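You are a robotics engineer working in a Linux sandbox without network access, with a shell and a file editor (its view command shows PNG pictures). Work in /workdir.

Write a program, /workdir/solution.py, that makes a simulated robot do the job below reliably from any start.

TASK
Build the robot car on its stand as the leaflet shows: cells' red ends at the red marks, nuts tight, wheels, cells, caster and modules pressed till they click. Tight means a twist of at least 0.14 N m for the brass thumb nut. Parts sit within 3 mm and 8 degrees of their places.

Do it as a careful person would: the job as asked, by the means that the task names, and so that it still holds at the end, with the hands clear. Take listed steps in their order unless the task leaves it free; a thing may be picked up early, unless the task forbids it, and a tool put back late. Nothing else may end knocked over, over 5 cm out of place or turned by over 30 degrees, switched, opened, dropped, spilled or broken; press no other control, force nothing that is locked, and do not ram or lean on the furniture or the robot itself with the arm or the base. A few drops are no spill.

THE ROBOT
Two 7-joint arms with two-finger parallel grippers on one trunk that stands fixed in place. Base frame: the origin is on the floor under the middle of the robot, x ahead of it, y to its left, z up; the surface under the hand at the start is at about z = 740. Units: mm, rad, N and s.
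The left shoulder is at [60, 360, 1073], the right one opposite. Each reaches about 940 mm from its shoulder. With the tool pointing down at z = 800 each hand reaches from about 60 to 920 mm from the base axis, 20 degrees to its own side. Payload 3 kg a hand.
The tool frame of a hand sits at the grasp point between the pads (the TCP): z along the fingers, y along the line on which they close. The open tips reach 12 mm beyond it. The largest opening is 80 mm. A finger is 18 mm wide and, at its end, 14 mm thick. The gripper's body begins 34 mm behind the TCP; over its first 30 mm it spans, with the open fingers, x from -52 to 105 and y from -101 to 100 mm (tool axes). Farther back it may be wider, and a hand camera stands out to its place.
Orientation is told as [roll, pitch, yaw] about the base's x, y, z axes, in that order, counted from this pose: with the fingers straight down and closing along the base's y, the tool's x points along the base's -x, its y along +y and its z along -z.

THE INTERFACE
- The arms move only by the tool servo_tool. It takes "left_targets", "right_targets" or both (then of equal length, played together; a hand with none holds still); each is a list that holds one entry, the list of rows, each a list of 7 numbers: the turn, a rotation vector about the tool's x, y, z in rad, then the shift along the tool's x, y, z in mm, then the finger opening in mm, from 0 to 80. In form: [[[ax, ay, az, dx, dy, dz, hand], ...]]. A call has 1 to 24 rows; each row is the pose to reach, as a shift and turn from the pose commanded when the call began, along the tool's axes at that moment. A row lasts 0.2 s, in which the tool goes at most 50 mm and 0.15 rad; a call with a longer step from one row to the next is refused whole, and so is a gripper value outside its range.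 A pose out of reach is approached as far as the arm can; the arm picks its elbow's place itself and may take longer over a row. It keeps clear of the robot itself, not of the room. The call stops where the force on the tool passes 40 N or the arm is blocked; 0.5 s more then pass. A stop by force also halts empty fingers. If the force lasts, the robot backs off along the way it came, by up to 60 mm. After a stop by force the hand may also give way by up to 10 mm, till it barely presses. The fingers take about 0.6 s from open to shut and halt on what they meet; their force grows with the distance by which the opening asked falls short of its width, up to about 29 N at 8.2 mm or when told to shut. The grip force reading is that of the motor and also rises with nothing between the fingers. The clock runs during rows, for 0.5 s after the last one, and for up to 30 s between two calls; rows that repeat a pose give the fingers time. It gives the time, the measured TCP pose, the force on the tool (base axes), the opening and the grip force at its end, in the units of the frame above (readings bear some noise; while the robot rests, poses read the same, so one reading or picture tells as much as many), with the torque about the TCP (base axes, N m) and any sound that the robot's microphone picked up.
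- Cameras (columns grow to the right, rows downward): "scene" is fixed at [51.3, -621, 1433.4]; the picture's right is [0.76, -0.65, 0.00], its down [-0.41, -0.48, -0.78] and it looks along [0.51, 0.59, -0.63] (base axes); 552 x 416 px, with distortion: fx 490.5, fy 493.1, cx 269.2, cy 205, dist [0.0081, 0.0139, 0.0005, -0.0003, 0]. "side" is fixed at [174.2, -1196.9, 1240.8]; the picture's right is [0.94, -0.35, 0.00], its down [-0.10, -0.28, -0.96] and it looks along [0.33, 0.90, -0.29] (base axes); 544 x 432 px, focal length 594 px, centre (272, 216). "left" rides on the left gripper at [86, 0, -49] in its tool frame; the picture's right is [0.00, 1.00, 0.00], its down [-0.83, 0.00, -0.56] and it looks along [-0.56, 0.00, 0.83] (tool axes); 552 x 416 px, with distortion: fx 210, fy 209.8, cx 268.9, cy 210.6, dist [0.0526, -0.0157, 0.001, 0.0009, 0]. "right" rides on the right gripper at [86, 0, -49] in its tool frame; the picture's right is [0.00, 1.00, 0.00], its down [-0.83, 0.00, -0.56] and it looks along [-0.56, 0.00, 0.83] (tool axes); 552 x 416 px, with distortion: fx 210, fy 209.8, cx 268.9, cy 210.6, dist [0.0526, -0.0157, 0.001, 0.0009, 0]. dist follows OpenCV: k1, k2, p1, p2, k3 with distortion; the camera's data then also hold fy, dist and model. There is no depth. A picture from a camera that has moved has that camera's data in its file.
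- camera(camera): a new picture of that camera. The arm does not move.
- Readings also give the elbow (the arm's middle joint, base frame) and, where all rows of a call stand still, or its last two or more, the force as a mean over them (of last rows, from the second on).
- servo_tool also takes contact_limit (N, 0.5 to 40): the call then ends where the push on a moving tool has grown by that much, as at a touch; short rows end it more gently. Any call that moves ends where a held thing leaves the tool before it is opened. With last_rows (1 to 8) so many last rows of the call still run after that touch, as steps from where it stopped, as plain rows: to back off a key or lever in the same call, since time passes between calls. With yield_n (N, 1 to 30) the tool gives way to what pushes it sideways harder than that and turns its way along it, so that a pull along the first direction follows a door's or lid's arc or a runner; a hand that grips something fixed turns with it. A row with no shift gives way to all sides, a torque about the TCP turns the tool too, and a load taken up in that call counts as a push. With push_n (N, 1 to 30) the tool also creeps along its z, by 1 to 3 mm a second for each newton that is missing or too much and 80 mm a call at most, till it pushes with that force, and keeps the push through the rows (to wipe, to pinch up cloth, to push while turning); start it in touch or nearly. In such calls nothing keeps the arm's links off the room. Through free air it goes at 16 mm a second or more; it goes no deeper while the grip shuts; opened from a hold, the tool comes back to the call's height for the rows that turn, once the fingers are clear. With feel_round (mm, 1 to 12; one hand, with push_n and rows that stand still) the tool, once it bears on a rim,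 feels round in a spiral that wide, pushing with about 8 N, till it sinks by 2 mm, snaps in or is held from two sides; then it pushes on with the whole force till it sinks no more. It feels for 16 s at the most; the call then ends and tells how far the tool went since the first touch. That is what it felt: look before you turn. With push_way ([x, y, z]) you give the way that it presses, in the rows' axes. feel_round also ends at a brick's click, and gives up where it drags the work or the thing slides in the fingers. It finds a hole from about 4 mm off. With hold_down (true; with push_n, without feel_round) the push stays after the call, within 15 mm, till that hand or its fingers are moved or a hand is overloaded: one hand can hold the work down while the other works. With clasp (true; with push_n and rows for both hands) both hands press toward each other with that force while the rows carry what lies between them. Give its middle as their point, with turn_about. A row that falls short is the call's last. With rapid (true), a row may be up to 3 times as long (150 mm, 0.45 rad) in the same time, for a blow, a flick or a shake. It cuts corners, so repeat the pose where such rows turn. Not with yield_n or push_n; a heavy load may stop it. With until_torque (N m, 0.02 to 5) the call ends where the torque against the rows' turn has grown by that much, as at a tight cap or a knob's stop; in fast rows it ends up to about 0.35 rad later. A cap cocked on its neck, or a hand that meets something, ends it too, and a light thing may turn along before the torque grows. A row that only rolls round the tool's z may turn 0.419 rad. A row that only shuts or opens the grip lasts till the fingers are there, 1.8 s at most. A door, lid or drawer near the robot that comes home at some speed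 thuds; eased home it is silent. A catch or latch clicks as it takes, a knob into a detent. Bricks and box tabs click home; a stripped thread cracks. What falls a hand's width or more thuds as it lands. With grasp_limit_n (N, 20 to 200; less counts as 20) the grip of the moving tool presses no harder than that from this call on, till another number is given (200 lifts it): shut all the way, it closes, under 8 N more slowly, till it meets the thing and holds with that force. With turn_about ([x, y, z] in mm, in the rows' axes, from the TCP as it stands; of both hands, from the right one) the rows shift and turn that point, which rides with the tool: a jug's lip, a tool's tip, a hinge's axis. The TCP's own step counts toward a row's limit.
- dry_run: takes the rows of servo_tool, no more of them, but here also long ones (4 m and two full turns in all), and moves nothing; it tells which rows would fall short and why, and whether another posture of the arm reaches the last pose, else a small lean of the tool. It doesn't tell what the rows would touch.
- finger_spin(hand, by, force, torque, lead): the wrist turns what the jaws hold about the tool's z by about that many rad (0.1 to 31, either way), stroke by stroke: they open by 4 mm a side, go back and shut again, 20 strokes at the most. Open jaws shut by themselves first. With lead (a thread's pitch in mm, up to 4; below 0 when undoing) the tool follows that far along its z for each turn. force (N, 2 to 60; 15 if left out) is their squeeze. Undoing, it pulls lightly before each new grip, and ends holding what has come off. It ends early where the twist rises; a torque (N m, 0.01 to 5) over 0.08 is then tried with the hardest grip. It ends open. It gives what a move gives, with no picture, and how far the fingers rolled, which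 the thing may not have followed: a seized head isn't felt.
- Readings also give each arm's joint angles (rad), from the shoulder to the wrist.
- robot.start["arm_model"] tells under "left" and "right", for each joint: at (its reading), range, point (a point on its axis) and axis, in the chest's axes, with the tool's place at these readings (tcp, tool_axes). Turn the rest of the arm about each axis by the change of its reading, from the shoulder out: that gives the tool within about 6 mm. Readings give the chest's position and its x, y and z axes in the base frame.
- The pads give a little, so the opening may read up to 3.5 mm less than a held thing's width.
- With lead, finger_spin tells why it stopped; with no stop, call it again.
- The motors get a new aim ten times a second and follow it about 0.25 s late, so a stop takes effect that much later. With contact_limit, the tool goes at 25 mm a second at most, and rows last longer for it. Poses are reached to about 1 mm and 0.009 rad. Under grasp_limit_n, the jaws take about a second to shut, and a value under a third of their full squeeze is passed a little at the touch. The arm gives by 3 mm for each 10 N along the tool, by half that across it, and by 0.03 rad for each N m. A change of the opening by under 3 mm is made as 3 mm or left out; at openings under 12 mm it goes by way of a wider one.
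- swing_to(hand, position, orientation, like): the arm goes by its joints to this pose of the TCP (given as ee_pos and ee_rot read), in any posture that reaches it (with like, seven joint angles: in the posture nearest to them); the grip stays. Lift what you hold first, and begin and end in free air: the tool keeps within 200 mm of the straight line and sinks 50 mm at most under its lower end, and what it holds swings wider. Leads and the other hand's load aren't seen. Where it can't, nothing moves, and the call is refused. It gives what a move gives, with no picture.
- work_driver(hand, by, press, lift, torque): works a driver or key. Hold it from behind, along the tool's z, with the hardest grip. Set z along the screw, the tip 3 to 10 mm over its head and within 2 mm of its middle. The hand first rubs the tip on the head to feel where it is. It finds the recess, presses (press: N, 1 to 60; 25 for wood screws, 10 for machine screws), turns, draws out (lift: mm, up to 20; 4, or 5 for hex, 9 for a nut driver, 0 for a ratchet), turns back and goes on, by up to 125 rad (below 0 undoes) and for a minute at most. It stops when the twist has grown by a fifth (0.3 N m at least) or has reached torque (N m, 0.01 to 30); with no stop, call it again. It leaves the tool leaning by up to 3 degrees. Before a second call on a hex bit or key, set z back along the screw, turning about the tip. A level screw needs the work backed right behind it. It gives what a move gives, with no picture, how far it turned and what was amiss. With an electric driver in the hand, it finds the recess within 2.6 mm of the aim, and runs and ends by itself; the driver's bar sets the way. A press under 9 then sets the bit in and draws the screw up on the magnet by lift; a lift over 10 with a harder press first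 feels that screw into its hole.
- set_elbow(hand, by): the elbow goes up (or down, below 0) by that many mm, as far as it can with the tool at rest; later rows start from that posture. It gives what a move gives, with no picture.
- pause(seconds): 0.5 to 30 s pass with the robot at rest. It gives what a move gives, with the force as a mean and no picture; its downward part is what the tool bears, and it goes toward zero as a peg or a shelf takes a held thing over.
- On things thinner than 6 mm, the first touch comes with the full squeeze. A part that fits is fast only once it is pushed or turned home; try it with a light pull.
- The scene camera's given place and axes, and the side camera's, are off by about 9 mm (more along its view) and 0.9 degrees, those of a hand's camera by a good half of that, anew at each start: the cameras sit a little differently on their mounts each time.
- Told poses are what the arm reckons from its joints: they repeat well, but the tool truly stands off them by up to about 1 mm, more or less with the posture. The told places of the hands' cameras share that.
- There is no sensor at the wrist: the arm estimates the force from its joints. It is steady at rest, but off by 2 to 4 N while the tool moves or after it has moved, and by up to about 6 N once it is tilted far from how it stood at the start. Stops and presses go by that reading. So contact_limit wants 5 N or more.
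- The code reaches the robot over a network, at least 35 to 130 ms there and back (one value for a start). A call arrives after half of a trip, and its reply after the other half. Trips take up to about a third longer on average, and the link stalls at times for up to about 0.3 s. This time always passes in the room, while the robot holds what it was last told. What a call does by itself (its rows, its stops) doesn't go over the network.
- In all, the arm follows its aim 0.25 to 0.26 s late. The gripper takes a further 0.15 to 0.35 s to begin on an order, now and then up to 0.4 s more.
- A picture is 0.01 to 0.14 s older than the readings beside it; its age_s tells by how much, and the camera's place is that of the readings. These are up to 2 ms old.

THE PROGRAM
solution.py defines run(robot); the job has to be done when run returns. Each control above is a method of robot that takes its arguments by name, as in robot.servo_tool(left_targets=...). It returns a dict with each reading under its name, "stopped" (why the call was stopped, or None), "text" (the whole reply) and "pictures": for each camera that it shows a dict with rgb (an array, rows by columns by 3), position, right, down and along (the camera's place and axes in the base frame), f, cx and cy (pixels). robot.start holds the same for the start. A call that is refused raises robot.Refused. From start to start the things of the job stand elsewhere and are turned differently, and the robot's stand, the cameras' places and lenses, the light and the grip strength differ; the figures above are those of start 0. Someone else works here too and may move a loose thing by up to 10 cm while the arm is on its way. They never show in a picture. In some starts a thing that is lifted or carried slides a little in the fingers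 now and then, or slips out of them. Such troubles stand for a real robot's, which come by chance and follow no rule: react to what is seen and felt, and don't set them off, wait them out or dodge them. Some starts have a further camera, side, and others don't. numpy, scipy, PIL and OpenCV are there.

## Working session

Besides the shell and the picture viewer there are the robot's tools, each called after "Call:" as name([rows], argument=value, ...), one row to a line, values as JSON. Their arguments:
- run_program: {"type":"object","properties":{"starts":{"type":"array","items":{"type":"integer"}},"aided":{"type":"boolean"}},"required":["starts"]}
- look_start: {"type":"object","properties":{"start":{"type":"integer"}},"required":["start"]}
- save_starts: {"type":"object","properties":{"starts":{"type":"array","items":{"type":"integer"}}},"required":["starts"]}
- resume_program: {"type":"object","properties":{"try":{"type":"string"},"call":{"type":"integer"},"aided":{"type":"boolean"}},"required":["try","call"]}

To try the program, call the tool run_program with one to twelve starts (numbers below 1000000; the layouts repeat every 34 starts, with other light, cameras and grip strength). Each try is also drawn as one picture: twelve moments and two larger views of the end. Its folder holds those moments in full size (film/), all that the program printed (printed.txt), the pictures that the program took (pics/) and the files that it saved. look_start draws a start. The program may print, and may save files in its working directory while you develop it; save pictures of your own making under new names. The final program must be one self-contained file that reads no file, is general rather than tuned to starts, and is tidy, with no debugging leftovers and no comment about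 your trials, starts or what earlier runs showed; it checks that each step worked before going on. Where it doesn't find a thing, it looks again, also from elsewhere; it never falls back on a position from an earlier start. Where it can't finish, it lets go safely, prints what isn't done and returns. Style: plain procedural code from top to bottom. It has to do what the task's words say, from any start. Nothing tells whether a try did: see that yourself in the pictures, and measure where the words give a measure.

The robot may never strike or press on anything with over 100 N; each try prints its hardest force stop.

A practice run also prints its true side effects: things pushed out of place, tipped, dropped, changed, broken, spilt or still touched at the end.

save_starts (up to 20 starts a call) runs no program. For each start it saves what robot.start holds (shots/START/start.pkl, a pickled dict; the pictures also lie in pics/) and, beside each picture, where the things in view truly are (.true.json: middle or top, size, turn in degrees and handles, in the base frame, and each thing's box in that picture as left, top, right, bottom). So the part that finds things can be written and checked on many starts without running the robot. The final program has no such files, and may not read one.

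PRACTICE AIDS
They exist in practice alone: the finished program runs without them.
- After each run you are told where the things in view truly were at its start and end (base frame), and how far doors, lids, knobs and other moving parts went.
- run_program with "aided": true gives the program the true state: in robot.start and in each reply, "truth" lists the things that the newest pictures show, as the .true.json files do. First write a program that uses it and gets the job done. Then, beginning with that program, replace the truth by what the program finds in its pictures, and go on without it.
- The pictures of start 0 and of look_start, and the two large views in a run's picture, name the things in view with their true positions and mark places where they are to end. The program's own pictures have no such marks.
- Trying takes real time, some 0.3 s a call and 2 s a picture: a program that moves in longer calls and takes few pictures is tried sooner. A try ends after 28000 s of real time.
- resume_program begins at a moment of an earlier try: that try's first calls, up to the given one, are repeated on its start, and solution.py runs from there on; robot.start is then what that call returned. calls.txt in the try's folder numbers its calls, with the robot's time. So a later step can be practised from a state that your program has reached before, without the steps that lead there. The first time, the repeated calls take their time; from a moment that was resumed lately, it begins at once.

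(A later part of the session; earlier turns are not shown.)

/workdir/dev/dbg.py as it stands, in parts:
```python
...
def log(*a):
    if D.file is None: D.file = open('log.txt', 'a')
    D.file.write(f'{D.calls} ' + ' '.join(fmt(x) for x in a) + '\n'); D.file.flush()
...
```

Call:
run_program(starts=[35,40,50,48,42,38])

```text
start 35: the program ran to its end; ended at 4256 s after 2816 calls; force stops 1, the hardest at 42 N; side effects: none; picture: runs/020_start35/film.png
truly, at the start (base frame, mm): gear motor middle [667.0, 536.0, 751.0], turned -12.0 degrees; gear motor middle [624.0, -65.0, 751.0], turned 26.0 degrees; upper deck middle [734.0, 252.0, 762.0], turned -96.0 degrees; lithium cell middle [519.0, 378.0, 749.0], turned 158.0 degrees; lithium cell middle [690.0, 359.0, 757.0], turned 8.0 degrees; ball caster middle [763.0, 373.0, 760.0], turned -4.0 degrees; car wheel middle [852.0, 469.0, 750.0], turned -155.0 degrees; car wheel middle [740.0, -28.0, 750.0], turned -170.0 degrees; brass thumb nut middle [815.0, 27.0, 747.0], turned 173.0 degrees; brass thumb nut middle [827.0, -120.0, 747.0], turned -6.0 degrees; car controller middle [554.0, -156.0, 747.0], turned -147.0 degrees; steering servo middle [431.0, -169.0, 747.0], turned 69.0 degrees; headlamp middle [774.0, -125.0, 746.0], turned 37.0 degrees; headlamp middle [780.0, -179.0, 746.0], turned 55.0 degrees; car buzzer middle [849.0, -63.0, 747.0], turned -171.0 degrees; radio module middle [857.0, -205.0, 744.0], turned 10.0 degrees
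truly, at the end (base frame, mm): gear motor middle [739.0, 127.0, 778.0], turned 0.0 degrees; gear motor middle [739.0, 33.0, 778.0], turned 0.0 degrees; upper deck middle [703.0, 80.0, 794.0], turned -90.0 degrees; lithium cell middle [734.0, 67.0, 776.0], turned -90.0 degrees; lithium cell middle [734.0, 93.0, 776.0], turned -90.0 degrees; ball caster middle [640.0, 80.0, 767.0], turned -5.0 degrees; car wheel middle [760.0, 15.0, 777.0], turned -160.0 degrees; car wheel middle [760.0, 145.0, 777.0], turned 177.0 degrees; brass thumb nut middle [815.0, 27.0, 747.0], turned 173.0 degrees; brass thumb nut middle [827.0, -120.0, 747.0], turned -6.0 degrees; car controller middle [727.0, 80.0, 801.0], turned -90.0 degrees; steering servo middle [648.0, 80.0, 811.0], turned 90.0 degrees; headlamp middle [491.0, -80.0, 750.0], turned -35.0 degrees; headlamp middle [780.0, -179.0, 746.0], turned 55.0 degrees; car buzzer middle [724.0, 40.0, 804.0], turned -88.0 degrees; radio module middle [724.0, 120.0, 811.0], turned -90.0 degrees
not done: ['front nut', 'rear nut', 'left lamp', 'right lamp']

start 40: the program ran to its end; ended at 4894 s after 2996 calls; force stops 1, the hardest at 40 N; side effects: none; picture: runs/020_start40/film.png
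truly, at the start (base frame, mm): gear motor middle [524.0, 342.0, 751.0], turned -15.0 degrees; gear motor middle [618.0, -168.0, 751.0], turned 33.0 degrees; upper deck middle [647.0, 124.0, 762.0], turned -90.0 degrees; lithium cell middle [417.0, 243.0, 749.0], turned -150.0 degrees; lithium cell middle [632.0, 235.0, 756.0], turned -25.0 degrees; ball caster middle [709.0, 234.0, 765.0], turned -90.0 degrees; car wheel middle [847.0, 378.0, 750.0], turned 8.0 degrees; car wheel middle [713.0, -135.0, 750.0], turned -14.0 degrees; brass thumb nut middle [776.0, -204.0, 747.0], turned 115.0 degrees; brass thumb nut middle [787.0, -258.0, 747.0], turned 77.0 degrees; car controller middle [715.0, -375.0, 747.0], turned -83.0 degrees; steering servo middle [442.0, -8.0, 747.0], turned 11.0 degrees; headlamp middle [636.0, -382.0, 746.0], turned -103.0 degrees; headlamp middle [739.0, -281.0, 746.0], turned 66.0 degrees; car buzzer middle [875.0, -316.0, 747.0], turned 170.0 degrees; radio module middle [929.0, -309.0, 744.0], turned 59.0 degrees
truly, at the end (base frame, mm): gear motor middle [687.0, 28.0, 778.0], turned 1.0 degrees; gear motor middle [689.0, -65.0, 778.0], turned 1.0 degrees; upper deck middle [652.0, -19.0, 797.0], turned -88.0 degrees; lithium cell middle [683.0, -6.0, 779.0], turned 69.0 degrees; lithium cell middle [640.0, -3.0, 783.0], turned -179.0 degrees; ball caster middle [589.0, -20.0, 767.0], turned -176.0 degrees; car wheel middle [710.0, -83.0, 777.0], turned 23.0 degrees; car wheel middle [708.0, 46.0, 777.0], turned 3.0 degrees; brass thumb nut middle [626.0, -20.0, 802.0], turned -27.0 degrees; brass thumb nut middle [726.0, -18.0, 809.0], turned 123.0 degrees; car controller middle [675.0, -19.0, 806.0], turned -89.0 degrees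; steering servo middle [595.0, -21.0, 810.0], turned -89.0 degrees; headlamp middle [634.0, -379.0, 746.0], turned -107.0 degrees; headlamp middle [572.0, -2.0, 801.0], turned -88.0 degrees; car buzzer middle [673.0, -59.0, 808.0], turned -87.0 degrees; radio module middle [670.0, 21.0, 814.0], turned -89.0 degrees
not done: ['right cell', 'servo', 'right lamp', 'sonar']

start 50: the program ran to its end; ended at 2276 s after 1318 calls; force stops 0; side effects: none; picture: runs/020_start50/film.png
truly, at the start (base frame, mm): gear motor middle [711.0, 398.0, 751.0], turned 13.0 degrees; gear motor middle [574.0, -117.0, 751.0], turned 26.0 degrees; upper deck middle [781.0, 163.0, 762.0], turned -94.0 degrees; lithium cell middle [588.0, 368.0, 749.0], turned -141.0 degrees; lithium cell middle [586.0, 223.0, 749.0], turned 133.0 degrees; ball caster middle [805.0, 371.0, 754.0], turned -62.0 degrees; car wheel middle [880.0, 411.0, 750.0], turned -73.0 degrees; car wheel middle [807.0, -157.0, 750.0], turned -15.0 degrees; brass thumb nut middle [879.0, -146.0, 747.0], turned -16.0 degrees; brass thumb nut middle [740.0, -210.0, 747.0], turned -152.0 degrees; car controller middle [826.0, -362.0, 747.0], turned 125.0 degrees; steering servo middle [700.0, -156.0, 747.0], turned 101.0 degrees; headlamp middle [723.0, -457.0, 746.0], turned 26.0 degrees; headlamp middle [899.0, -264.0, 746.0], turned -78.0 degrees; car buzzer middle [781.0, -234.0, 747.0], turned -10.0 degrees; radio module middle [847.0, -257.0, 744.0], turned -117.0 degrees
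truly, at the end (base frame, mm): gear motor middle [787.0, 27.0, 778.0], turned 1.0 degrees; gear motor middle [788.0, -67.0, 778.0], turned 1.0 degrees; upper deck middle [751.0, -20.0, 794.0], turned -90.0 degrees; lithium cell middle [783.0, -33.0, 778.0], turned -88.0 degrees; lithium cell middle [782.0, -8.0, 776.0], turned -89.0 degrees; ball caster middle [689.0, -21.0, 767.0], turned -154.0 degrees; car wheel middle [808.0, 45.0, 777.0], turned 1.0 degrees; car wheel middle [809.0, -84.0, 777.0], turned -179.0 degrees; brass thumb nut middle [826.0, -20.0, 801.0], turned -32.0 degrees; brass thumb nut middle [726.0, -21.0, 801.0], turned -33.0 degrees; car controller middle [775.0, -20.0, 801.0], turned -90.0 degrees; steering servo middle [696.0, -20.0, 811.0], turned 90.0 degrees; headlamp middle [673.0, -40.0, 805.0], turned -90.0 degrees; headlamp middle [673.0, 0.0, 805.0], turned -90.0 degrees; car buzzer middle [772.0, -60.0, 804.0], turned 0.0 degrees; radio module middle [772.0, 20.0, 811.0], turned 90.0 degrees
not done: []

start 48: the program ran to its end; ended at 2226 s after 1209 calls; force stops 0; side effects: none; picture: runs/020_start48/film.png
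truly, at the start (base frame, mm): gear motor middle [624.0, 426.0, 751.0], turned -25.0 degrees; gear motor middle [546.0, -145.0, 751.0], turned -6.0 degrees; upper deck middle [555.0, 200.0, 762.0], turned -87.0 degrees; lithium cell middle [487.0, 433.0, 749.0], turned 115.0 degrees; lithium cell middle [397.0, 340.0, 749.0], turned 135.0 degrees; ball caster middle [623.0, 392.0, 752.0], turned 154.0 degrees; car wheel middle [805.0, 510.0, 750.0], turned 36.0 degrees; car wheel middle [695.0, -143.0, 750.0], turned -112.0 degrees; brass thumb nut middle [793.0, -66.0, 747.0], turned -109.0 degrees; brass thumb nut middle [873.0, -215.0, 747.0], turned 102.0 degrees; car controller middle [477.0, 22.0, 747.0], turned 49.0 degrees; steering servo middle [771.0, -188.0, 747.0], turned 69.0 degrees; headlamp middle [863.0, -387.0, 746.0], turned -32.0 degrees; headlamp middle [652.0, -312.0, 746.0], turned 41.0 degrees; car buzzer middle [778.0, -250.0, 747.0], turned -27.0 degrees; radio module middle [786.0, -315.0, 744.0], turned -157.0 degrees
truly, at the end (base frame, mm): gear motor middle [688.0, 77.0, 778.0], turned 0.0 degrees; gear motor middle [688.0, -17.0, 778.0], turned 0.0 degrees; upper deck middle [652.0, 30.0, 794.0], turned -90.0 degrees; lithium cell middle [683.0, 17.0, 776.0], turned 89.0 degrees; lithium cell middle [683.0, 43.0, 776.0], turned -90.0 degrees; ball caster middle [589.0, 30.0, 767.0], turned -61.0 degrees; car wheel middle [709.0, -35.0, 777.0], turned 3.0 degrees; car wheel middle [709.0, 95.0, 777.0], turned 1.0 degrees; brass thumb nut middle [626.0, 30.0, 801.0], turned -138.0 degrees; brass thumb nut middle [726.0, 30.0, 801.0], turned 3.0 degrees; car controller middle [676.0, 30.0, 801.0], turned -90.0 degrees; steering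 servo middle [597.0, 30.0, 811.0], turned 90.0 degrees; headlamp middle [574.0, 10.0, 805.0], turned -90.0 degrees; headlamp middle [574.0, 50.0, 805.0], turned -91.0 degrees; car buzzer middle [673.0, -10.0, 804.0], turned 90.0 degrees; radio module middle [673.0, 70.0, 811.0], turned -90.0 degrees
not done: []

start 42: the program ran to its end; ended at 2042 s after 1125 calls; force stops 1, the hardest at 40 N; side effects: none; picture: runs/020_start42/film.png
truly, at the start (base frame, mm): gear motor middle [657.0, 400.0, 751.0], turned 7.0 degrees; gear motor middle [561.0, -60.0, 751.0], turned 4.0 degrees; upper deck middle [628.0, 185.0, 762.0], turned -86.0 degrees; lithium cell middle [626.0, 370.0, 749.0], turned 86.0 degrees; lithium cell middle [578.0, 265.0, 755.0], turned -86.0 degrees; ball caster middle [645.0, 269.0, 760.0], turned 74.0 degrees; car wheel middle [683.0, 488.0, 750.0], turned -60.0 degrees; car wheel middle [725.0, -166.0, 750.0], turned -32.0 degrees; brass thumb nut middle [725.0, -232.0, 747.0], turned 179.0 degrees; brass thumb nut middle [818.0, -134.0, 747.0], turned -126.0 degrees; car controller middle [617.0, -435.0, 747.0], turned 52.0 degrees; steering servo middle [825.0, -349.0, 747.0], turned -178.0 degrees; headlamp middle [640.0, -257.0, 746.0], turned 129.0 degrees; headlamp middle [500.0, -335.0, 746.0], turned 113.0 degrees; car buzzer middle [840.0, -13.0, 747.0], turned -80.0 degrees; radio module middle [921.0, -342.0, 744.0], turned 58.0 degrees
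truly, at the end (base frame, mm): gear motor middle [738.0, 27.0, 778.0], turned 0.0 degrees; gear motor middle [738.0, -66.0, 778.0], turned 0.0 degrees; upper deck middle [702.0, -20.0, 794.0], turned -90.0 degrees; lithium cell middle [733.0, -32.0, 776.0], turned -90.0 degrees; lithium cell middle [732.0, -7.0, 776.0], turned -90.0 degrees; ball caster middle [638.0, -20.0, 767.0], turned -75.0 degrees; car wheel middle [759.0, -84.0, 777.0], turned -179.0 degrees; car wheel middle [758.0, 45.0, 777.0], turned -2.0 degrees; brass thumb nut middle [775.0, -19.0, 801.0], turned -107.0 degrees; brass thumb nut middle [675.0, -20.0, 801.0], turned -141.0 degrees; car controller middle [726.0, -20.0, 801.0], turned -89.0 degrees; steering servo middle [647.0, -21.0, 811.0], turned -90.0 degrees; headlamp middle [623.0, -1.0, 805.0], turned -90.0 degrees; headlamp middle [624.0, -41.0, 805.0], turned -90.0 degrees; car buzzer middle [840.0, -13.0, 747.0], turned -80.0 degrees; radio module middle [723.0, 20.0, 811.0], turned 90.0 degrees
not done: ['buzzer']

start 38: the program ran to its end; ended at 2989 s after 1772 calls; force stops 0; side effects: none; picture: runs/020_start38/film.png
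truly, at the start (base frame, mm): gear motor middle [643.0, 350.0, 751.0], turned -2.0 degrees; gear motor middle [568.0, -222.0, 751.0], turned -17.0 degrees; upper deck middle [557.0, 136.0, 762.0], turned -99.0 degrees; lithium cell middle [533.0, 270.0, 755.0], turned -99.0 degrees; lithium cell middle [526.0, 226.0, 755.0], turned -99.0 degrees; ball caster middle [629.0, 296.0, 754.0], turned 89.0 degrees; car wheel middle [787.0, 328.0, 750.0], turned 98.0 degrees; car wheel middle [680.0, -173.0, 750.0], turned -107.0 degrees; brass thumb nut middle [786.0, -98.0, 747.0], turned -94.0 degrees; brass thumb nut middle [811.0, -255.0, 747.0], turned 130.0 degrees; car controller middle [471.0, -145.0, 747.0], turned 124.0 degrees; steering servo middle [708.0, -300.0, 747.0], turned 58.0 degrees; headlamp middle [606.0, -463.0, 746.0], turned 24.0 degrees; headlamp middle [796.0, -305.0, 746.0], turned 176.0 degrees; car buzzer middle [646.0, -377.0, 747.0], turned -127.0 degrees; radio module middle [842.0, -376.0, 744.0], turned 65.0 degrees
truly, at the end (base frame, mm): gear motor middle [687.0, -23.0, 778.0], turned 0.0 degrees; gear motor middle [688.0, -117.0, 778.0], turned 0.0 degrees; upper deck middle [652.0, -70.0, 794.0], turned -90.0 degrees; lithium cell middle [682.0, -83.0, 776.0], turned -90.0 degrees; lithium cell middle [682.0, -57.0, 776.0], turned -90.0 degrees; ball caster middle [588.0, -70.0, 767.0], turned -47.0 degrees; car wheel middle [709.0, -135.0, 777.0], turned 0.0 degrees; car wheel middle [708.0, -5.0, 777.0], turned 177.0 degrees; brass thumb nut middle [625.0, -70.0, 801.0], turned 78.0 degrees; brass thumb nut middle [725.0, -70.0, 801.0], turned -138.0 degrees; car controller middle [676.0, -70.0, 801.0], turned -90.0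 degrees; steering servo middle [597.0, -70.0, 811.0], turned -90.0 degrees; headlamp middle [390.0, -73.0, 750.0], turned 96.0 degrees; headlamp middle [573.0, -50.0, 805.0], turned -90.0 degrees; car buzzer middle [673.0, -110.0, 804.0], turned 90.0 degrees; radio module middle [672.0, -30.0, 811.0], turned 90.0 degrees
not done: ['right lamp']
```

```bash
cd /workdir; for s in 35 40 50 48 42 38; do echo "#### $s: $(tail -1 runs/020_start$s/log.txt)"; grep -E "===|SETBACK|NO PLAN|STOPPED|REFUSED|RESULT.*False|thud" runs/020_start$s/log.txt | sed 's/ t=.*//' | awk '{ if ($2=="===") {step=$0; printed=0} else { if(!printed){print step; printed=1}; $1=""; c=$0; if(c==last){n++} else { if(n>0) print "     x" n+1; n=0; print "   " c; last=c } } } END {if(n>0) print "     x" n+1}' | cut -c1-140; done; du -sh runs
```

```text
#### 35: 2816 END t=4256 cpu=413 real=7815
31 === caster
    SETBACK the fingers did not take it as planned
128 === left cell
     x2
    STOPPED servo_tool stopped in row 7 (left hand): it sank and bears again, or is held from two sides; the commanded pose is now the measu
424 === deck
    STOPPED servo_tool stopped in row 5 (left hand): the held thing left the tool; the commanded pose is now the measured one
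    SETBACK it slipped out of the fingers
489 === front nut
    SETBACK it has been moved
    NO PLAN
527 === rear nut
527 === servo
     x2
    SETBACK it would not go in
    RESULT servo fast True clicks 1 home False
669 === controller
    STOPPED servo_tool stopped in row 7 (left hand): it sank and bears again, or is held from two sides; the commanded pose is now the measu
725 === radio
    SETBACK it lies otherwise than thought
894 === left lamp
    SETBACK it has slid in the fingers
    SETBACK it would not go in
    SETBACK it has slid in the fingers
    STOPPED servo_tool stopped in row 7 (right hand): it sank and bears again, or is held from two sides; the commanded pose is now the meas
    SETBACK it would not go in
    SETBACK it has slid in the fingers
     x2
    STOPPED servo_tool stopped in row 7 (right hand): it sank and bears again, or is held from two sides; the commanded pose is now the meas
    SETBACK it would not go in
    SETBACK it has slid in the fingers
     x2
    STOPPED servo_tool stopped in row 7 (right hand): it sank and bears again, or is held from two sides; the commanded pose is now the meas
    SETBACK it has slid in the fingers
    STOPPED servo_tool stopped in row 7 (right hand): it sank and bears again, or is held from two sides; the commanded pose is now the meas
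    SETBACK it would not go in
     x2
    SETBACK it has slid in the fingers
1692 === right lamp
    STOPPED servo_tool stopped in row 7 (right hand): it sank and bears again, or is held from two sides; the commanded pose is now the meas
    SETBACK it would not go in
    STOPPED servo_tool stopped in row 7 (right hand): it sank and bears again, or is held from two sides; the commanded pose is now the meas
    SETBACK it would not go in
    SETBACK it has slid in the fingers
    STOPPED servo_tool stopped in row 3 (right hand): the force on the tool passed its limit at 42 N (the readings are from after the stop);
    SETBACK it would not go in
    STOPPED servo_tool stopped in row 7 (right hand): it sank and bears again, or is held from two sides; the commanded pose is now the meas
     x2
    SETBACK it would not go in
    STOPPED servo_tool stopped in row 7 (right hand): it sank and bears again, or is held from two sides; the commanded pose is now the meas
     x2
    SETBACK it would not go in
     x4
    STOPPED servo_tool stopped in row 7 (right hand): it sank and bears again, or is held from two sides; the commanded pose is now the meas
    SETBACK it would not go in
     x3
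    STOPPED servo_tool stopped in row 7 (right hand): it sank and bears again, or is held from two sides; the commanded pose is now the meas
     x2
    SETBACK it would not go in
    STOPPED servo_tool stopped in row 7 (right hand): it sank and bears again, or is held from two sides; the commanded pose is now the meas
     x2
    SETBACK it would not go in
#### 40: 2982 END t=4894 cpu=720 real=6461
71 === left cell
    STOPPED servo_tool stopped in row 3 (left hand): the held thing left the tool; the commanded pose is now the measured one
    SETBACK it slipped out of the fingers
    SETBACK no clear way for the arm
     x2
    SETBACK it lies otherwise than thought
     x2
    SETBACK no clear way for the arm
     x3
    STOPPED servo_tool stopped in row 5 (left hand): the held thing left the tool; the commanded pose is now the measured one
    SETBACK it slipped out of the fingers
    SETBACK it is not where it was
    STOPPED servo_tool stopped in row 7 (left hand): it sank and bears again, or is held from two sides; the commanded pose is now the measu
    RESULT left cell fast False clicks 0 home False
469 === right cell
    SETBACK it is not where it was
    SETBACK outer it can't be found
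    SETBACK it is not where it was
1740 === deck
     x5
    STOPPED servo_tool stopped in row 7 (left hand): it sank and bears again, or is held from two sides; the commanded pose is now the measu
1779 === front nut
    STOPPED finger_spin the twist at the wrist rose to the torque asked for
1818 === rear nut
     x2
    RESULT rear nut fast False clicks 0 home True
1862 === servo
    SETBACK it slipped out of the fingers
    SETBACK it is not where it was
     x2
    NO PLAN
2285 === radio
    STOPPED servo_tool stopped in row 7 (right hand): it sank and bears again, or is held from two sides; the commanded pose is now the meas
    RESULT radio fast True clicks 1 home False
2384 === buzzer
    SETBACK it would not go in
    RESULT buzzer fast True clicks 1 home False
2528 === left lamp
    RESULT left lamp fast True clicks 1 home False
2598 === right lamp
    REFUSED swing_to it found no way there; nothing moved
    SETBACK the robot refused: it found no way there; nothing moved
    REFUSED swing_to it found no way there; nothing moved
    SETBACK the robot refused: it found no way there; nothing moved
    REFUSED swing_to it found no way there; nothing moved
    SETBACK the robot refused: it found no way there; nothing moved
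    REFUSED swing_to it found no way there; nothing moved
    SETBACK the robot refused: it found no way there; nothing moved
    REFUSED swing_to it found no way there; nothing moved
    SETBACK the robot refused: it found no way there; nothing moved
    REFUSED swing_to it found no way there; nothing moved
    SETBACK the robot refused: it found no way there; nothing moved
    REFUSED swing_to it found no way there; nothing moved
    SETBACK the robot refused: it found no way there; nothing moved
    REFUSED swing_to it found no way there; nothing moved
    SETBACK the robot refused: it found no way there; nothing moved
    REFUSED swing_to it found no way there; nothing moved
    SETBACK the robot refused: it found no way there; nothing moved
    REFUSED swing_to it found no way there; nothing moved
    SETBACK the robot refused: it found no way there; nothing moved
    REFUSED swing_to it found no way there; nothing moved
    SETBACK the robot refused: it found no way there; nothing moved
    REFUSED swing_to it found no way there; nothing moved
    SETBACK the robot refused: it found no way there; nothing moved
    REFUSED swing_to it found no way there; nothing moved
    SETBACK the robot refused: it found no way there; nothing moved
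    REFUSED swing_to it found no way there; nothing moved
    SETBACK the robot refused: it found no way there; nothing moved
2934 === driver
    SETBACK it lies otherwise than thought
    STOPPED servo_tool stopped in row 7 (right hand): it sank and bears again, or is held from two sides; the commanded pose is now the meas
#### 50: 1318 END t=2276 cpu=184 real=3474
31 === caster
    SETBACK it lies otherwise than thought
162 === right cell
     x3
    RESULT right cell fast False clicks 0 home False
293 === left wheel
    SETBACK it has been moved
    SETBACK it is not where it was
461 === deck
    RESULT deck fast True clicks 0 home False
502 === front nut
    STOPPED finger_spin the twist at the wrist rose to the torque asked for
547 === rear nut
784 === controller
     x4
    STOPPED servo_tool stopped in row 7 (right hand): it sank and bears again, or is held from two sides; the commanded pose is now the meas
     x3
    SETBACK it would not go in
    STOPPED servo_tool stopped in row 7 (right hand): it sank and bears again, or is held from two sides; the commanded pose is now the meas
1045 === left lamp
    STOPPED servo_tool stopped in row 7 (left hand): it sank and bears again, or is held from two sides; the commanded pose is now the measu
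1115 === right lamp
1227 === sonar
     x2
    SETBACK it lies otherwise than thought
     x2
#### 48: 1209 END t=2226 cpu=281 real=3396
217 === left cell
    SETBACK it lies otherwise than thought
    STOPPED servo_tool stopped in row 7 (left hand): it sank and bears again, or is held from two sides; the commanded pose is now the measu
309 === left motor
    SETBACK it lies otherwise than thought
538 === front nut
    STOPPED servo_tool stopped in row 7 (right hand): it sank and bears again, or is held from two sides; the commanded pose is now the meas
    STOPPED finger_spin the twist at the wrist rose to the torque asked for
582 === rear nut
691 === controller
     x4
    STOPPED servo_tool stopped in row 7 (left hand): it sank and bears again, or is held from two sides; the commanded pose is now the measu
     x3
    SETBACK it would not go in
    STOPPED servo_tool stopped in row 7 (left hand): it sank and bears again, or is held from two sides; the commanded pose is now the measu
802 === radio
     x3
    SETBACK it lies otherwise than thought
#### 42: 1125 END t=2042 cpu=193 real=3094
31 === prepare
    SETBACK it has been moved
54 === caster
     x2
    SETBACK the fingers did not take it as planned
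     x3
    SETBACK it lies otherwise than thought
    SETBACK the fingers did not take it as planned
217 === left cell
     x3
    STOPPED servo_tool stopped in row 7 (left hand): it sank and bears again, or is held from two sides; the commanded pose is now the measu
339 === right motor
    RESULT right motor fast True clicks 0 home False
447 === right wheel
    RESULT right wheel fast True clicks 1 home False
517 === deck
    STOPPED servo_tool stopped in row 7 (left hand): it sank and bears again, or is held from two sides; the commanded pose is now the measu
564 === front nut
     x2
    STOPPED servo_tool stopped in row 7 (right hand): it sank and bears again, or is held from two sides; the commanded pose is now the meas
    STOPPED finger_spin the twist at the wrist rose to the torque asked for
607 === rear nut
     x2
    STOPPED servo_tool stopped in row 7 (right hand): it sank and bears again, or is held from two sides; the commanded pose is now the meas
    STOPPED finger_spin the twist at the wrist rose to the torque asked for
721 === controller
     x2
    STOPPED servo_tool stopped in row 7 (right hand): it sank and bears again, or is held from two sides; the commanded pose is now the meas
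873 === buzzer
     x3
    NO PLAN
873 === left lamp
    STOPPED servo_tool stopped in row 7 (left hand): it sank and bears again, or is held from two sides; the commanded pose is now the measu
    RESULT left lamp fast True clicks 1 home False
943 === right lamp
    STOPPED servo_tool stopped in row 1 (right hand): the force on the tool passed its limit at 40 N (the readings are from after the stop);
#### 38: 1772 END t=2989 cpu=245 real=4927
97 === left cell
    STOPPED servo_tool stopped in row 7 (left hand): it sank and bears again, or is held from two sides; the commanded pose is now the measu
216 === right motor
    RESULT right motor fast True clicks 0 home False
430 === front nut
    STOPPED finger_spin the twist at the wrist rose to the torque asked for
474 === rear nut
862 === right lamp
     x4
    STOPPED servo_tool stopped in row 7 (right hand): it sank and bears again, or is held from two sides; the commanded pose is now the meas
    SETBACK it would not go in
    STOPPED servo_tool stopped in row 7 (right hand): it sank and bears again, or is held from two sides; the commanded pose is now the meas
    SETBACK it would not go in
    STOPPED servo_tool stopped in row 7 (right hand): it sank and bears again, or is held from two sides; the commanded pose is now the meas
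    SETBACK it would not go in
    STOPPED servo_tool stopped in row 7 (right hand): it sank and bears again, or is held from two sides; the commanded pose is now the meas
    SETBACK it has slid in the fingers
    STOPPED servo_tool stopped in row 7 (right hand): it sank and bears again, or is held from two sides; the commanded pose is now the meas
    SETBACK it would not go in
    STOPPED servo_tool stopped in row 7 (right hand): it sank and bears again, or is held from two sides; the commanded pose is now the meas
     x2
    SETBACK it would not go in
    SETBACK it lies otherwise than thought
    STOPPED servo_tool stopped in row 7 (left hand): it sank and bears again, or is held from two sides; the commanded pose is now the measu
     x3
    SETBACK it would not go in
    STOPPED servo_tool stopped in row 7 (left hand): it sank and bears again, or is held from two sides; the commanded pose is now the measu
    SETBACK it has slid in the fingers
    STOPPED servo_tool stopped in row 7 (right hand): it sank and bears again, or is held from two sides; the commanded pose is now the meas
     x3
    SETBACK it would not go in
    STOPPED servo_tool stopped in row 7 (left hand): it sank and bears again, or is held from two sides; the commanded pose is now the measu
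     x3
    SETBACK it would not go in
    STOPPED servo_tool stopped in row 7 (left hand): it sank and bears again, or is held from two sides; the commanded pose is now the measu
     x3
    SETBACK it would not go in
    STOPPED servo_tool stopped in row 7 (left hand): it sank and bears again, or is held from two sides; the commanded pose is now the measu
     x3
    SETBACK it would not go in
3.7G	runs
```

View /workdir/runs/020_start48/film.png

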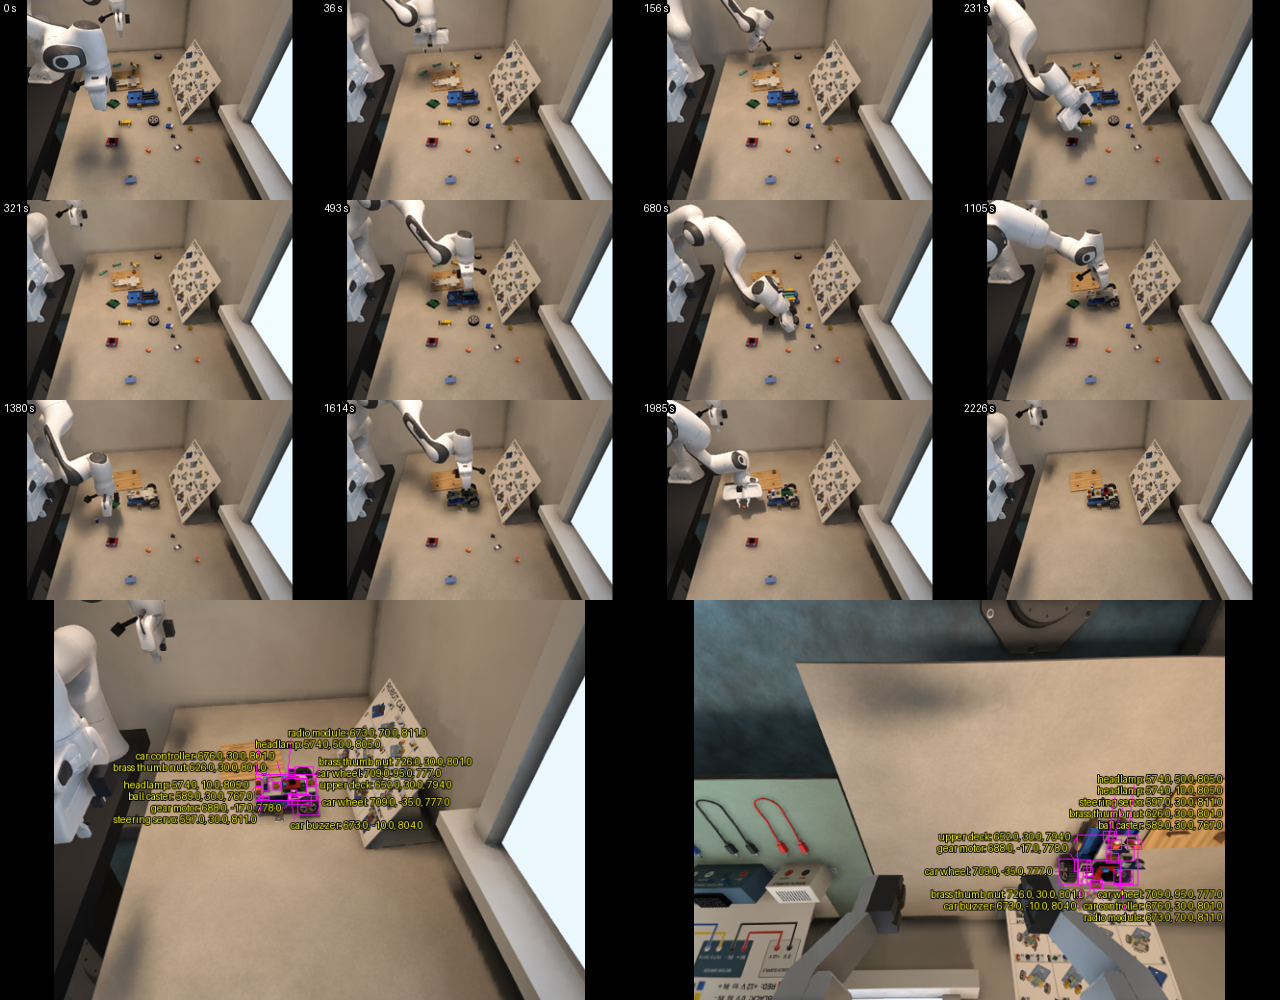

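```bash
cd /workdir && df -h . | tail -1; cat > dev/lg.sh <<'E'
#!/bin/bash
# lg.sh run "step name" [max lines] [skip]
awk -v s="=== $2 t=" 'index($0,"===")>0 {on=index($0,s)>0} on' /workdir/runs/$1/log.txt | grep -vE "find |there |SOUND.*snap$|show " | sed 's/STOPPED servo_tool stopped in row [0-9]* (.* hand): //; s/stopped in row [0-9]* (.* hand): //; s/; the commanded pose is now the measured one//; s/-0\.0/0/g; s/0\.0 /0 /g' | grep -v "^[0-9]* it sank and" | tail -n +${4:-1} | head -${3:-60} | cut -c1-${W:-190}
E
chmod +x dev/lg.sh; dev/lg.sh 020_start38 "right lamp" 75
```

```text
/dev/vda        252G  5.3G   76G   7% /
862 === right lamp t=1525 cpu=129 real=2375
862 PLAN set right  lean 32>-52 w 17.3 cost 7 (607.1 -474.0 746.0) (417.7 -73.9 740.4)
872 found 0.68 [-2.9 -0.2 -0.5 | 0 -1.5 -0.1]
874 hover 0.66 [-0.2 0.2 0.1 | 0.1 0.2 0.2]
876 down False [0 -0.4 -0.9 | 0 -0.2 -0.2] (-2.3 -1.8 0.7)
877 shut 15.50 17.30 [0.1 0 -1.2 | 0.1 -0.2 -0.1] (-0.8 -1.6 2.6)
879 first 0.69 [-1.7 0.8 0.5 | 0.4 -2.8 0.0]
886 load 0.73 px 1.81 [0.7 0 0.4 | 0.5 3.9 -0.4] tight 0.73 [0 0.7 0.1 | 0.7 0.3 -0.3]
888 set True (0.2 0.3 1.6) (-0.2 -2.3 0.3)
892 rests [1.2 1.2 0 | 0 0 3.8]
892 PLAN fit right  lean -0>0 w 11.9 cost 5 (419.1 -73.5 740.0) (577.4 -89.7 794.4)
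899 found 0.70 [-0.4 0.2 -0.3 | 0.1 0.1 0.6]
901 hover 0.71 [0 0.2 0.1 | 0.2 0 0]
903 down False [0 -0.5 0.5 | -0.1 -0.1 0.3] (1.0 -0.8 -0.5)
904 shut 11.30 11.90 [-0.1 -0.5 0.5 | -0.1 -0.1 0.3] (1.0 -0.9 -0.5)
906 first 0.76 [-0.8 0.1 0.3 | 0 4.1 0]
913 load 0.89 px 0.39 [-0.6 -0.1 0.4 | 0 -1.4 -0.1] tight 0.85 [0 0 -0.2 | 0 1.6 -0.2]
913 base 0.67 [0.5 0.5 0.4 | 0.2 0 0.6] (677.5 -70.8 790.8)
915 load 0.67 px 1.10 [-2.1 0.3 1.4 | 0.3 -3.0 -0.2] tight 0.60 [0 0.1 -0.2 | 0 2.2 -0.1]
915 base 0.67 [-0.2 0.2 -1.3 | -0.8 0.4 0.0] (677.2 -70.6 789.5)
917 aim [0 0.3 0.3 | -0.3 -0.1 -0.1] (1.3 -1.8 0.2)
918 in True (-0.3 -0.1 2.1) (0.5 0 -0.8)
919   press 5 None (-0.1 0 2.0) (-1.8 -1.4 6.2) 11.30
920   press 9 None (-0.1 0 2.0) (-2.6 -1.7 8.4) 11.30
921   press 13 None (-0.1 0 2.0) (-3.4 -1.1 14.1) 11.30
922   press 17 None (0.1 0.1 1.7) (-3.0 -2.6 18.1) 11.30
923   press 21 None (0.7 0.1 1.5) (-3.1 -1.9 21.3) 11.30
924   press 25 None (0.8 0.2 1.3) (-2.7 -3.5 24.9) 11.30
925   press 30 None (1.1 0.1 0.6) (-0.4 -2.6 29.6) 11.30
926   eased (-0.6 -0.3 0.9) (7.2 2.0 0.1)
929 load 0.67 px 2.54 [-0.7 -0.2 -0.6 | 0.2 -4.3 -0.3] tight 0.68 [-0.8 -0.5 -1.1 | 0.2 -3.9 -0.5]
929 base 0.63 [-0.5 -0.6 2.1 | 0.3 -1.0 -0.1] (676.8 -71.1 791.6)
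932 aim [0.1 -0.4 0 | 0.2 0.2 -0.1] (0.1 -0.5 -0.7)
933 in True (0.1 0.1 4.3) (-0.3 -1.1 -0.7)
934 feel it sank and bears again, or is held from two sides (-0.1 2.9 2.2) (0.4 -2.4 -0.3)
935   press 5 None (0.2 2.9 2.2) (-1.4 -3.3 4.8) 11.30
936   press 9 None (0.2 2.9 2.1) (-2.8 -4.1 8.9) 11.30
937   press 13 None (0.2 2.9 2.1) (-2.5 -5.8 12.8) 11.30
938   press 17 None (0.3 2.9 2.1) (-4.0 -6.8 17.0) 11.30
939   press 21 None (0.7 2.8 1.6) (-4.9 -7.6 20.7) 11.30
940   press 25 None (1.6 2.7 0.5) (-1.3 -7.1 23.8) 11.30
941   press 30 None (2.2 2.9 -1.5) (3.4 -7.5 28.7) 11.30
942   eased (1.1 2.8 -1.4) (10.5 -1.3 0.7)
945 load 0.74 px 9.25 [-4.2 -0.2 -1.6 | 0 -15.7 -0.1] tight 0.74 [-4.1 -0.3 -1.7 | -0.3 -14.0 -0.3]
945 base 0.54 [0 0.4 0.3 | 1.2 0.5 0.0] (676.8 -70.7 791.9)
948 aim [0.8 -0.4 -0.3 | 0 0.1 -0.1] (-1.0 -1.6 -1.7)
949 in False (0 -0.3 1.5) (0 -0.2 2.9)
950   press 5 None (0 -0.3 1.5) (-1.6 -1.3 5.3) 11.30
951   press 9 None (0 -0.2 1.4) (-1.3 -2.7 9.1) 11.30
952   press 13 None (0.1 -0.1 1.4) (1.0 -0.9 9.3) 11.30
953   press 17 None (0.2 0 1.3) (-1.6 -2.2 16.3) 11.30
954   press 21 None (0.3 0.2 1.2) (-1.2 -1.3 19.6) 11.30
955   press 25 None (0.5 0.5 1.2) (-3.0 -2.8 25.9) 11.30
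956   press 30 None (0.4 0.6 1.0) (-4.7 -0.9 29.6) 11.30
957   eased (-1.6 -1.9 1.1) (-0.4 -0.8 -0.2)
958 SETBACK it would not go in
963 set False (0.2 0.5 -0.5) (0 -1.4 0.2)
967 rests [2.2 -0.8 -0.1 | -0.3 -14.2 2.5]
967 PLAN fit right  lean 0>1 w 11.9 cost 5 (414.1 -72.9 740.0) (577.4 -90.1 795.4)
974 found 0.75 [-0.4 -0.4 -0.4 | 0.5 0 1.1]
976 hover 0.76 [0.1 0.1 0.3 | 0.1 -0.1 -0.5]
978 down False [-0.3 -0.2 -0.2 | 0 0.1 0.3] (-0.2 -0.5 1.2)
979 shut 11.30 11.90 [-0.3 -0.2 -0.2 | 0 0.1 0.3] (-0.3 -0.5 1.2)
981 first 0.79 [-0.6 0.1 0.2 | 0.1 2.8 -0.1]
988 load 0.89 px 0.29 [-0.5 0 0.3 | 0.1 -1.0 -0.2] tight 0.86 [0 0 -0.1 | 0.1 1.2 -0.3]
988 base 0.79 [0.7 1.5 -1.2 | -0.8 -0.3 0.0] (677.5 -69.2 790.7)
990 load 0.70 px 0.63 [-1.2 -0.1 1.0 | 0.1 0.4 -0.2] tight 0.67 [0 -0.1 -0.1 | 0.1 1.1 -0.2]
990 base 0.72 [0 -0.1 -0.4 | -0.1 0.3 0.0] (677.5 -69.2 790.3)
993 aim [-0.4 -0.6 -0.7 | -0.1 0.1 0.3] (0 -0.6 -0.7)
994 in True (-0.3 0.1 2.6) (0.1 -1.4 -0.6)
995   press 5 None (-0.2 0.3 2.6) (-2.1 -2.6 6.2) 11.30
996   press 9 None (-0.2 0.3 2.5) (-3.6 -3.5 10.5) 11.30
997   press 13 None (-0.2 0.3 2.5) (-2.7 -2.0 12.0) 11.30
998   press 17 None (-0.1 0.2 2.4) (-4.9 -3.6 18.3) 11.30
999   press 21 None (1.4 0 1.3) (-1.9 -3.4 20.5) 11.30
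```

```bash
cd /workdir; ls; wc -l src/*; ls runs | tail -20
```

```text
__pycache__
dev
mk.sh
pics
runs
shots
solution.py
src
start0
tab.py
tab2.py
v
   159 src/a_geom.py
   145 src/b_models.py
    29 src/b_steps.py
   193 src/c_render.py
   262 src/d_find.py
   180 src/e_arm.py
   288 src/f_plan.py
   150 src/g_move.py
   172 src/h_track.py
   367 src/i_job.py
  1945 total
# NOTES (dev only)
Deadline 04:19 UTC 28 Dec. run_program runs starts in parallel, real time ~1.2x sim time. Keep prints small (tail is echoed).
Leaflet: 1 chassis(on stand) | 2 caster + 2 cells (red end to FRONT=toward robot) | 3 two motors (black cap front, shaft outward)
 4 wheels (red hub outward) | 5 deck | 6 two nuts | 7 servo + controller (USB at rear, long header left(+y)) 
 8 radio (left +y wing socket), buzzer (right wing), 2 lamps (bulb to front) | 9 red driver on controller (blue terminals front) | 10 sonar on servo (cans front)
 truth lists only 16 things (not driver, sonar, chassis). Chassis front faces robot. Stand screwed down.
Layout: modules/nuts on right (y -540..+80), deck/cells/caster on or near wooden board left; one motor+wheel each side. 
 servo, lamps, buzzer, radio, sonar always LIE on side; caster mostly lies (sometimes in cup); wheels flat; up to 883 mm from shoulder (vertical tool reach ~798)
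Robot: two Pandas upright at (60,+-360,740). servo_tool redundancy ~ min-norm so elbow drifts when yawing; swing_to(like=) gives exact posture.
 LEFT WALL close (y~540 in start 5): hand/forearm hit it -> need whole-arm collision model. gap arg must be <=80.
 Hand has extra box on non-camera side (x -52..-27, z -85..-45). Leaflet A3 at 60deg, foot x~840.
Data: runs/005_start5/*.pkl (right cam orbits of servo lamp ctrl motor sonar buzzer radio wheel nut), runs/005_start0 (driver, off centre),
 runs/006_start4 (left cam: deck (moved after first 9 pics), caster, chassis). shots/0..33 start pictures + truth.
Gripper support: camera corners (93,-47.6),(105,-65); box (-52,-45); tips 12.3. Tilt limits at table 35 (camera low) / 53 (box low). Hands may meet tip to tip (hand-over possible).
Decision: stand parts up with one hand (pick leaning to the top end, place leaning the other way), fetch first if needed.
Models final in src/b_models.py. Finger model + nominal mount N gives camera mount to .3mm/.2deg (needs good init; sigma>3 diverges). Told camera vs told tool differ ~1mm in base frame.
013_start26
013_start27
013_start28
013_start29
013_start30
013_start31
013_start32
013_start33
014_start6
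015_start6
016_start6
017_start6
018_start6
019_start1
020_start35
020_start38
020_start40
020_start42
020_start48
020_start50
```

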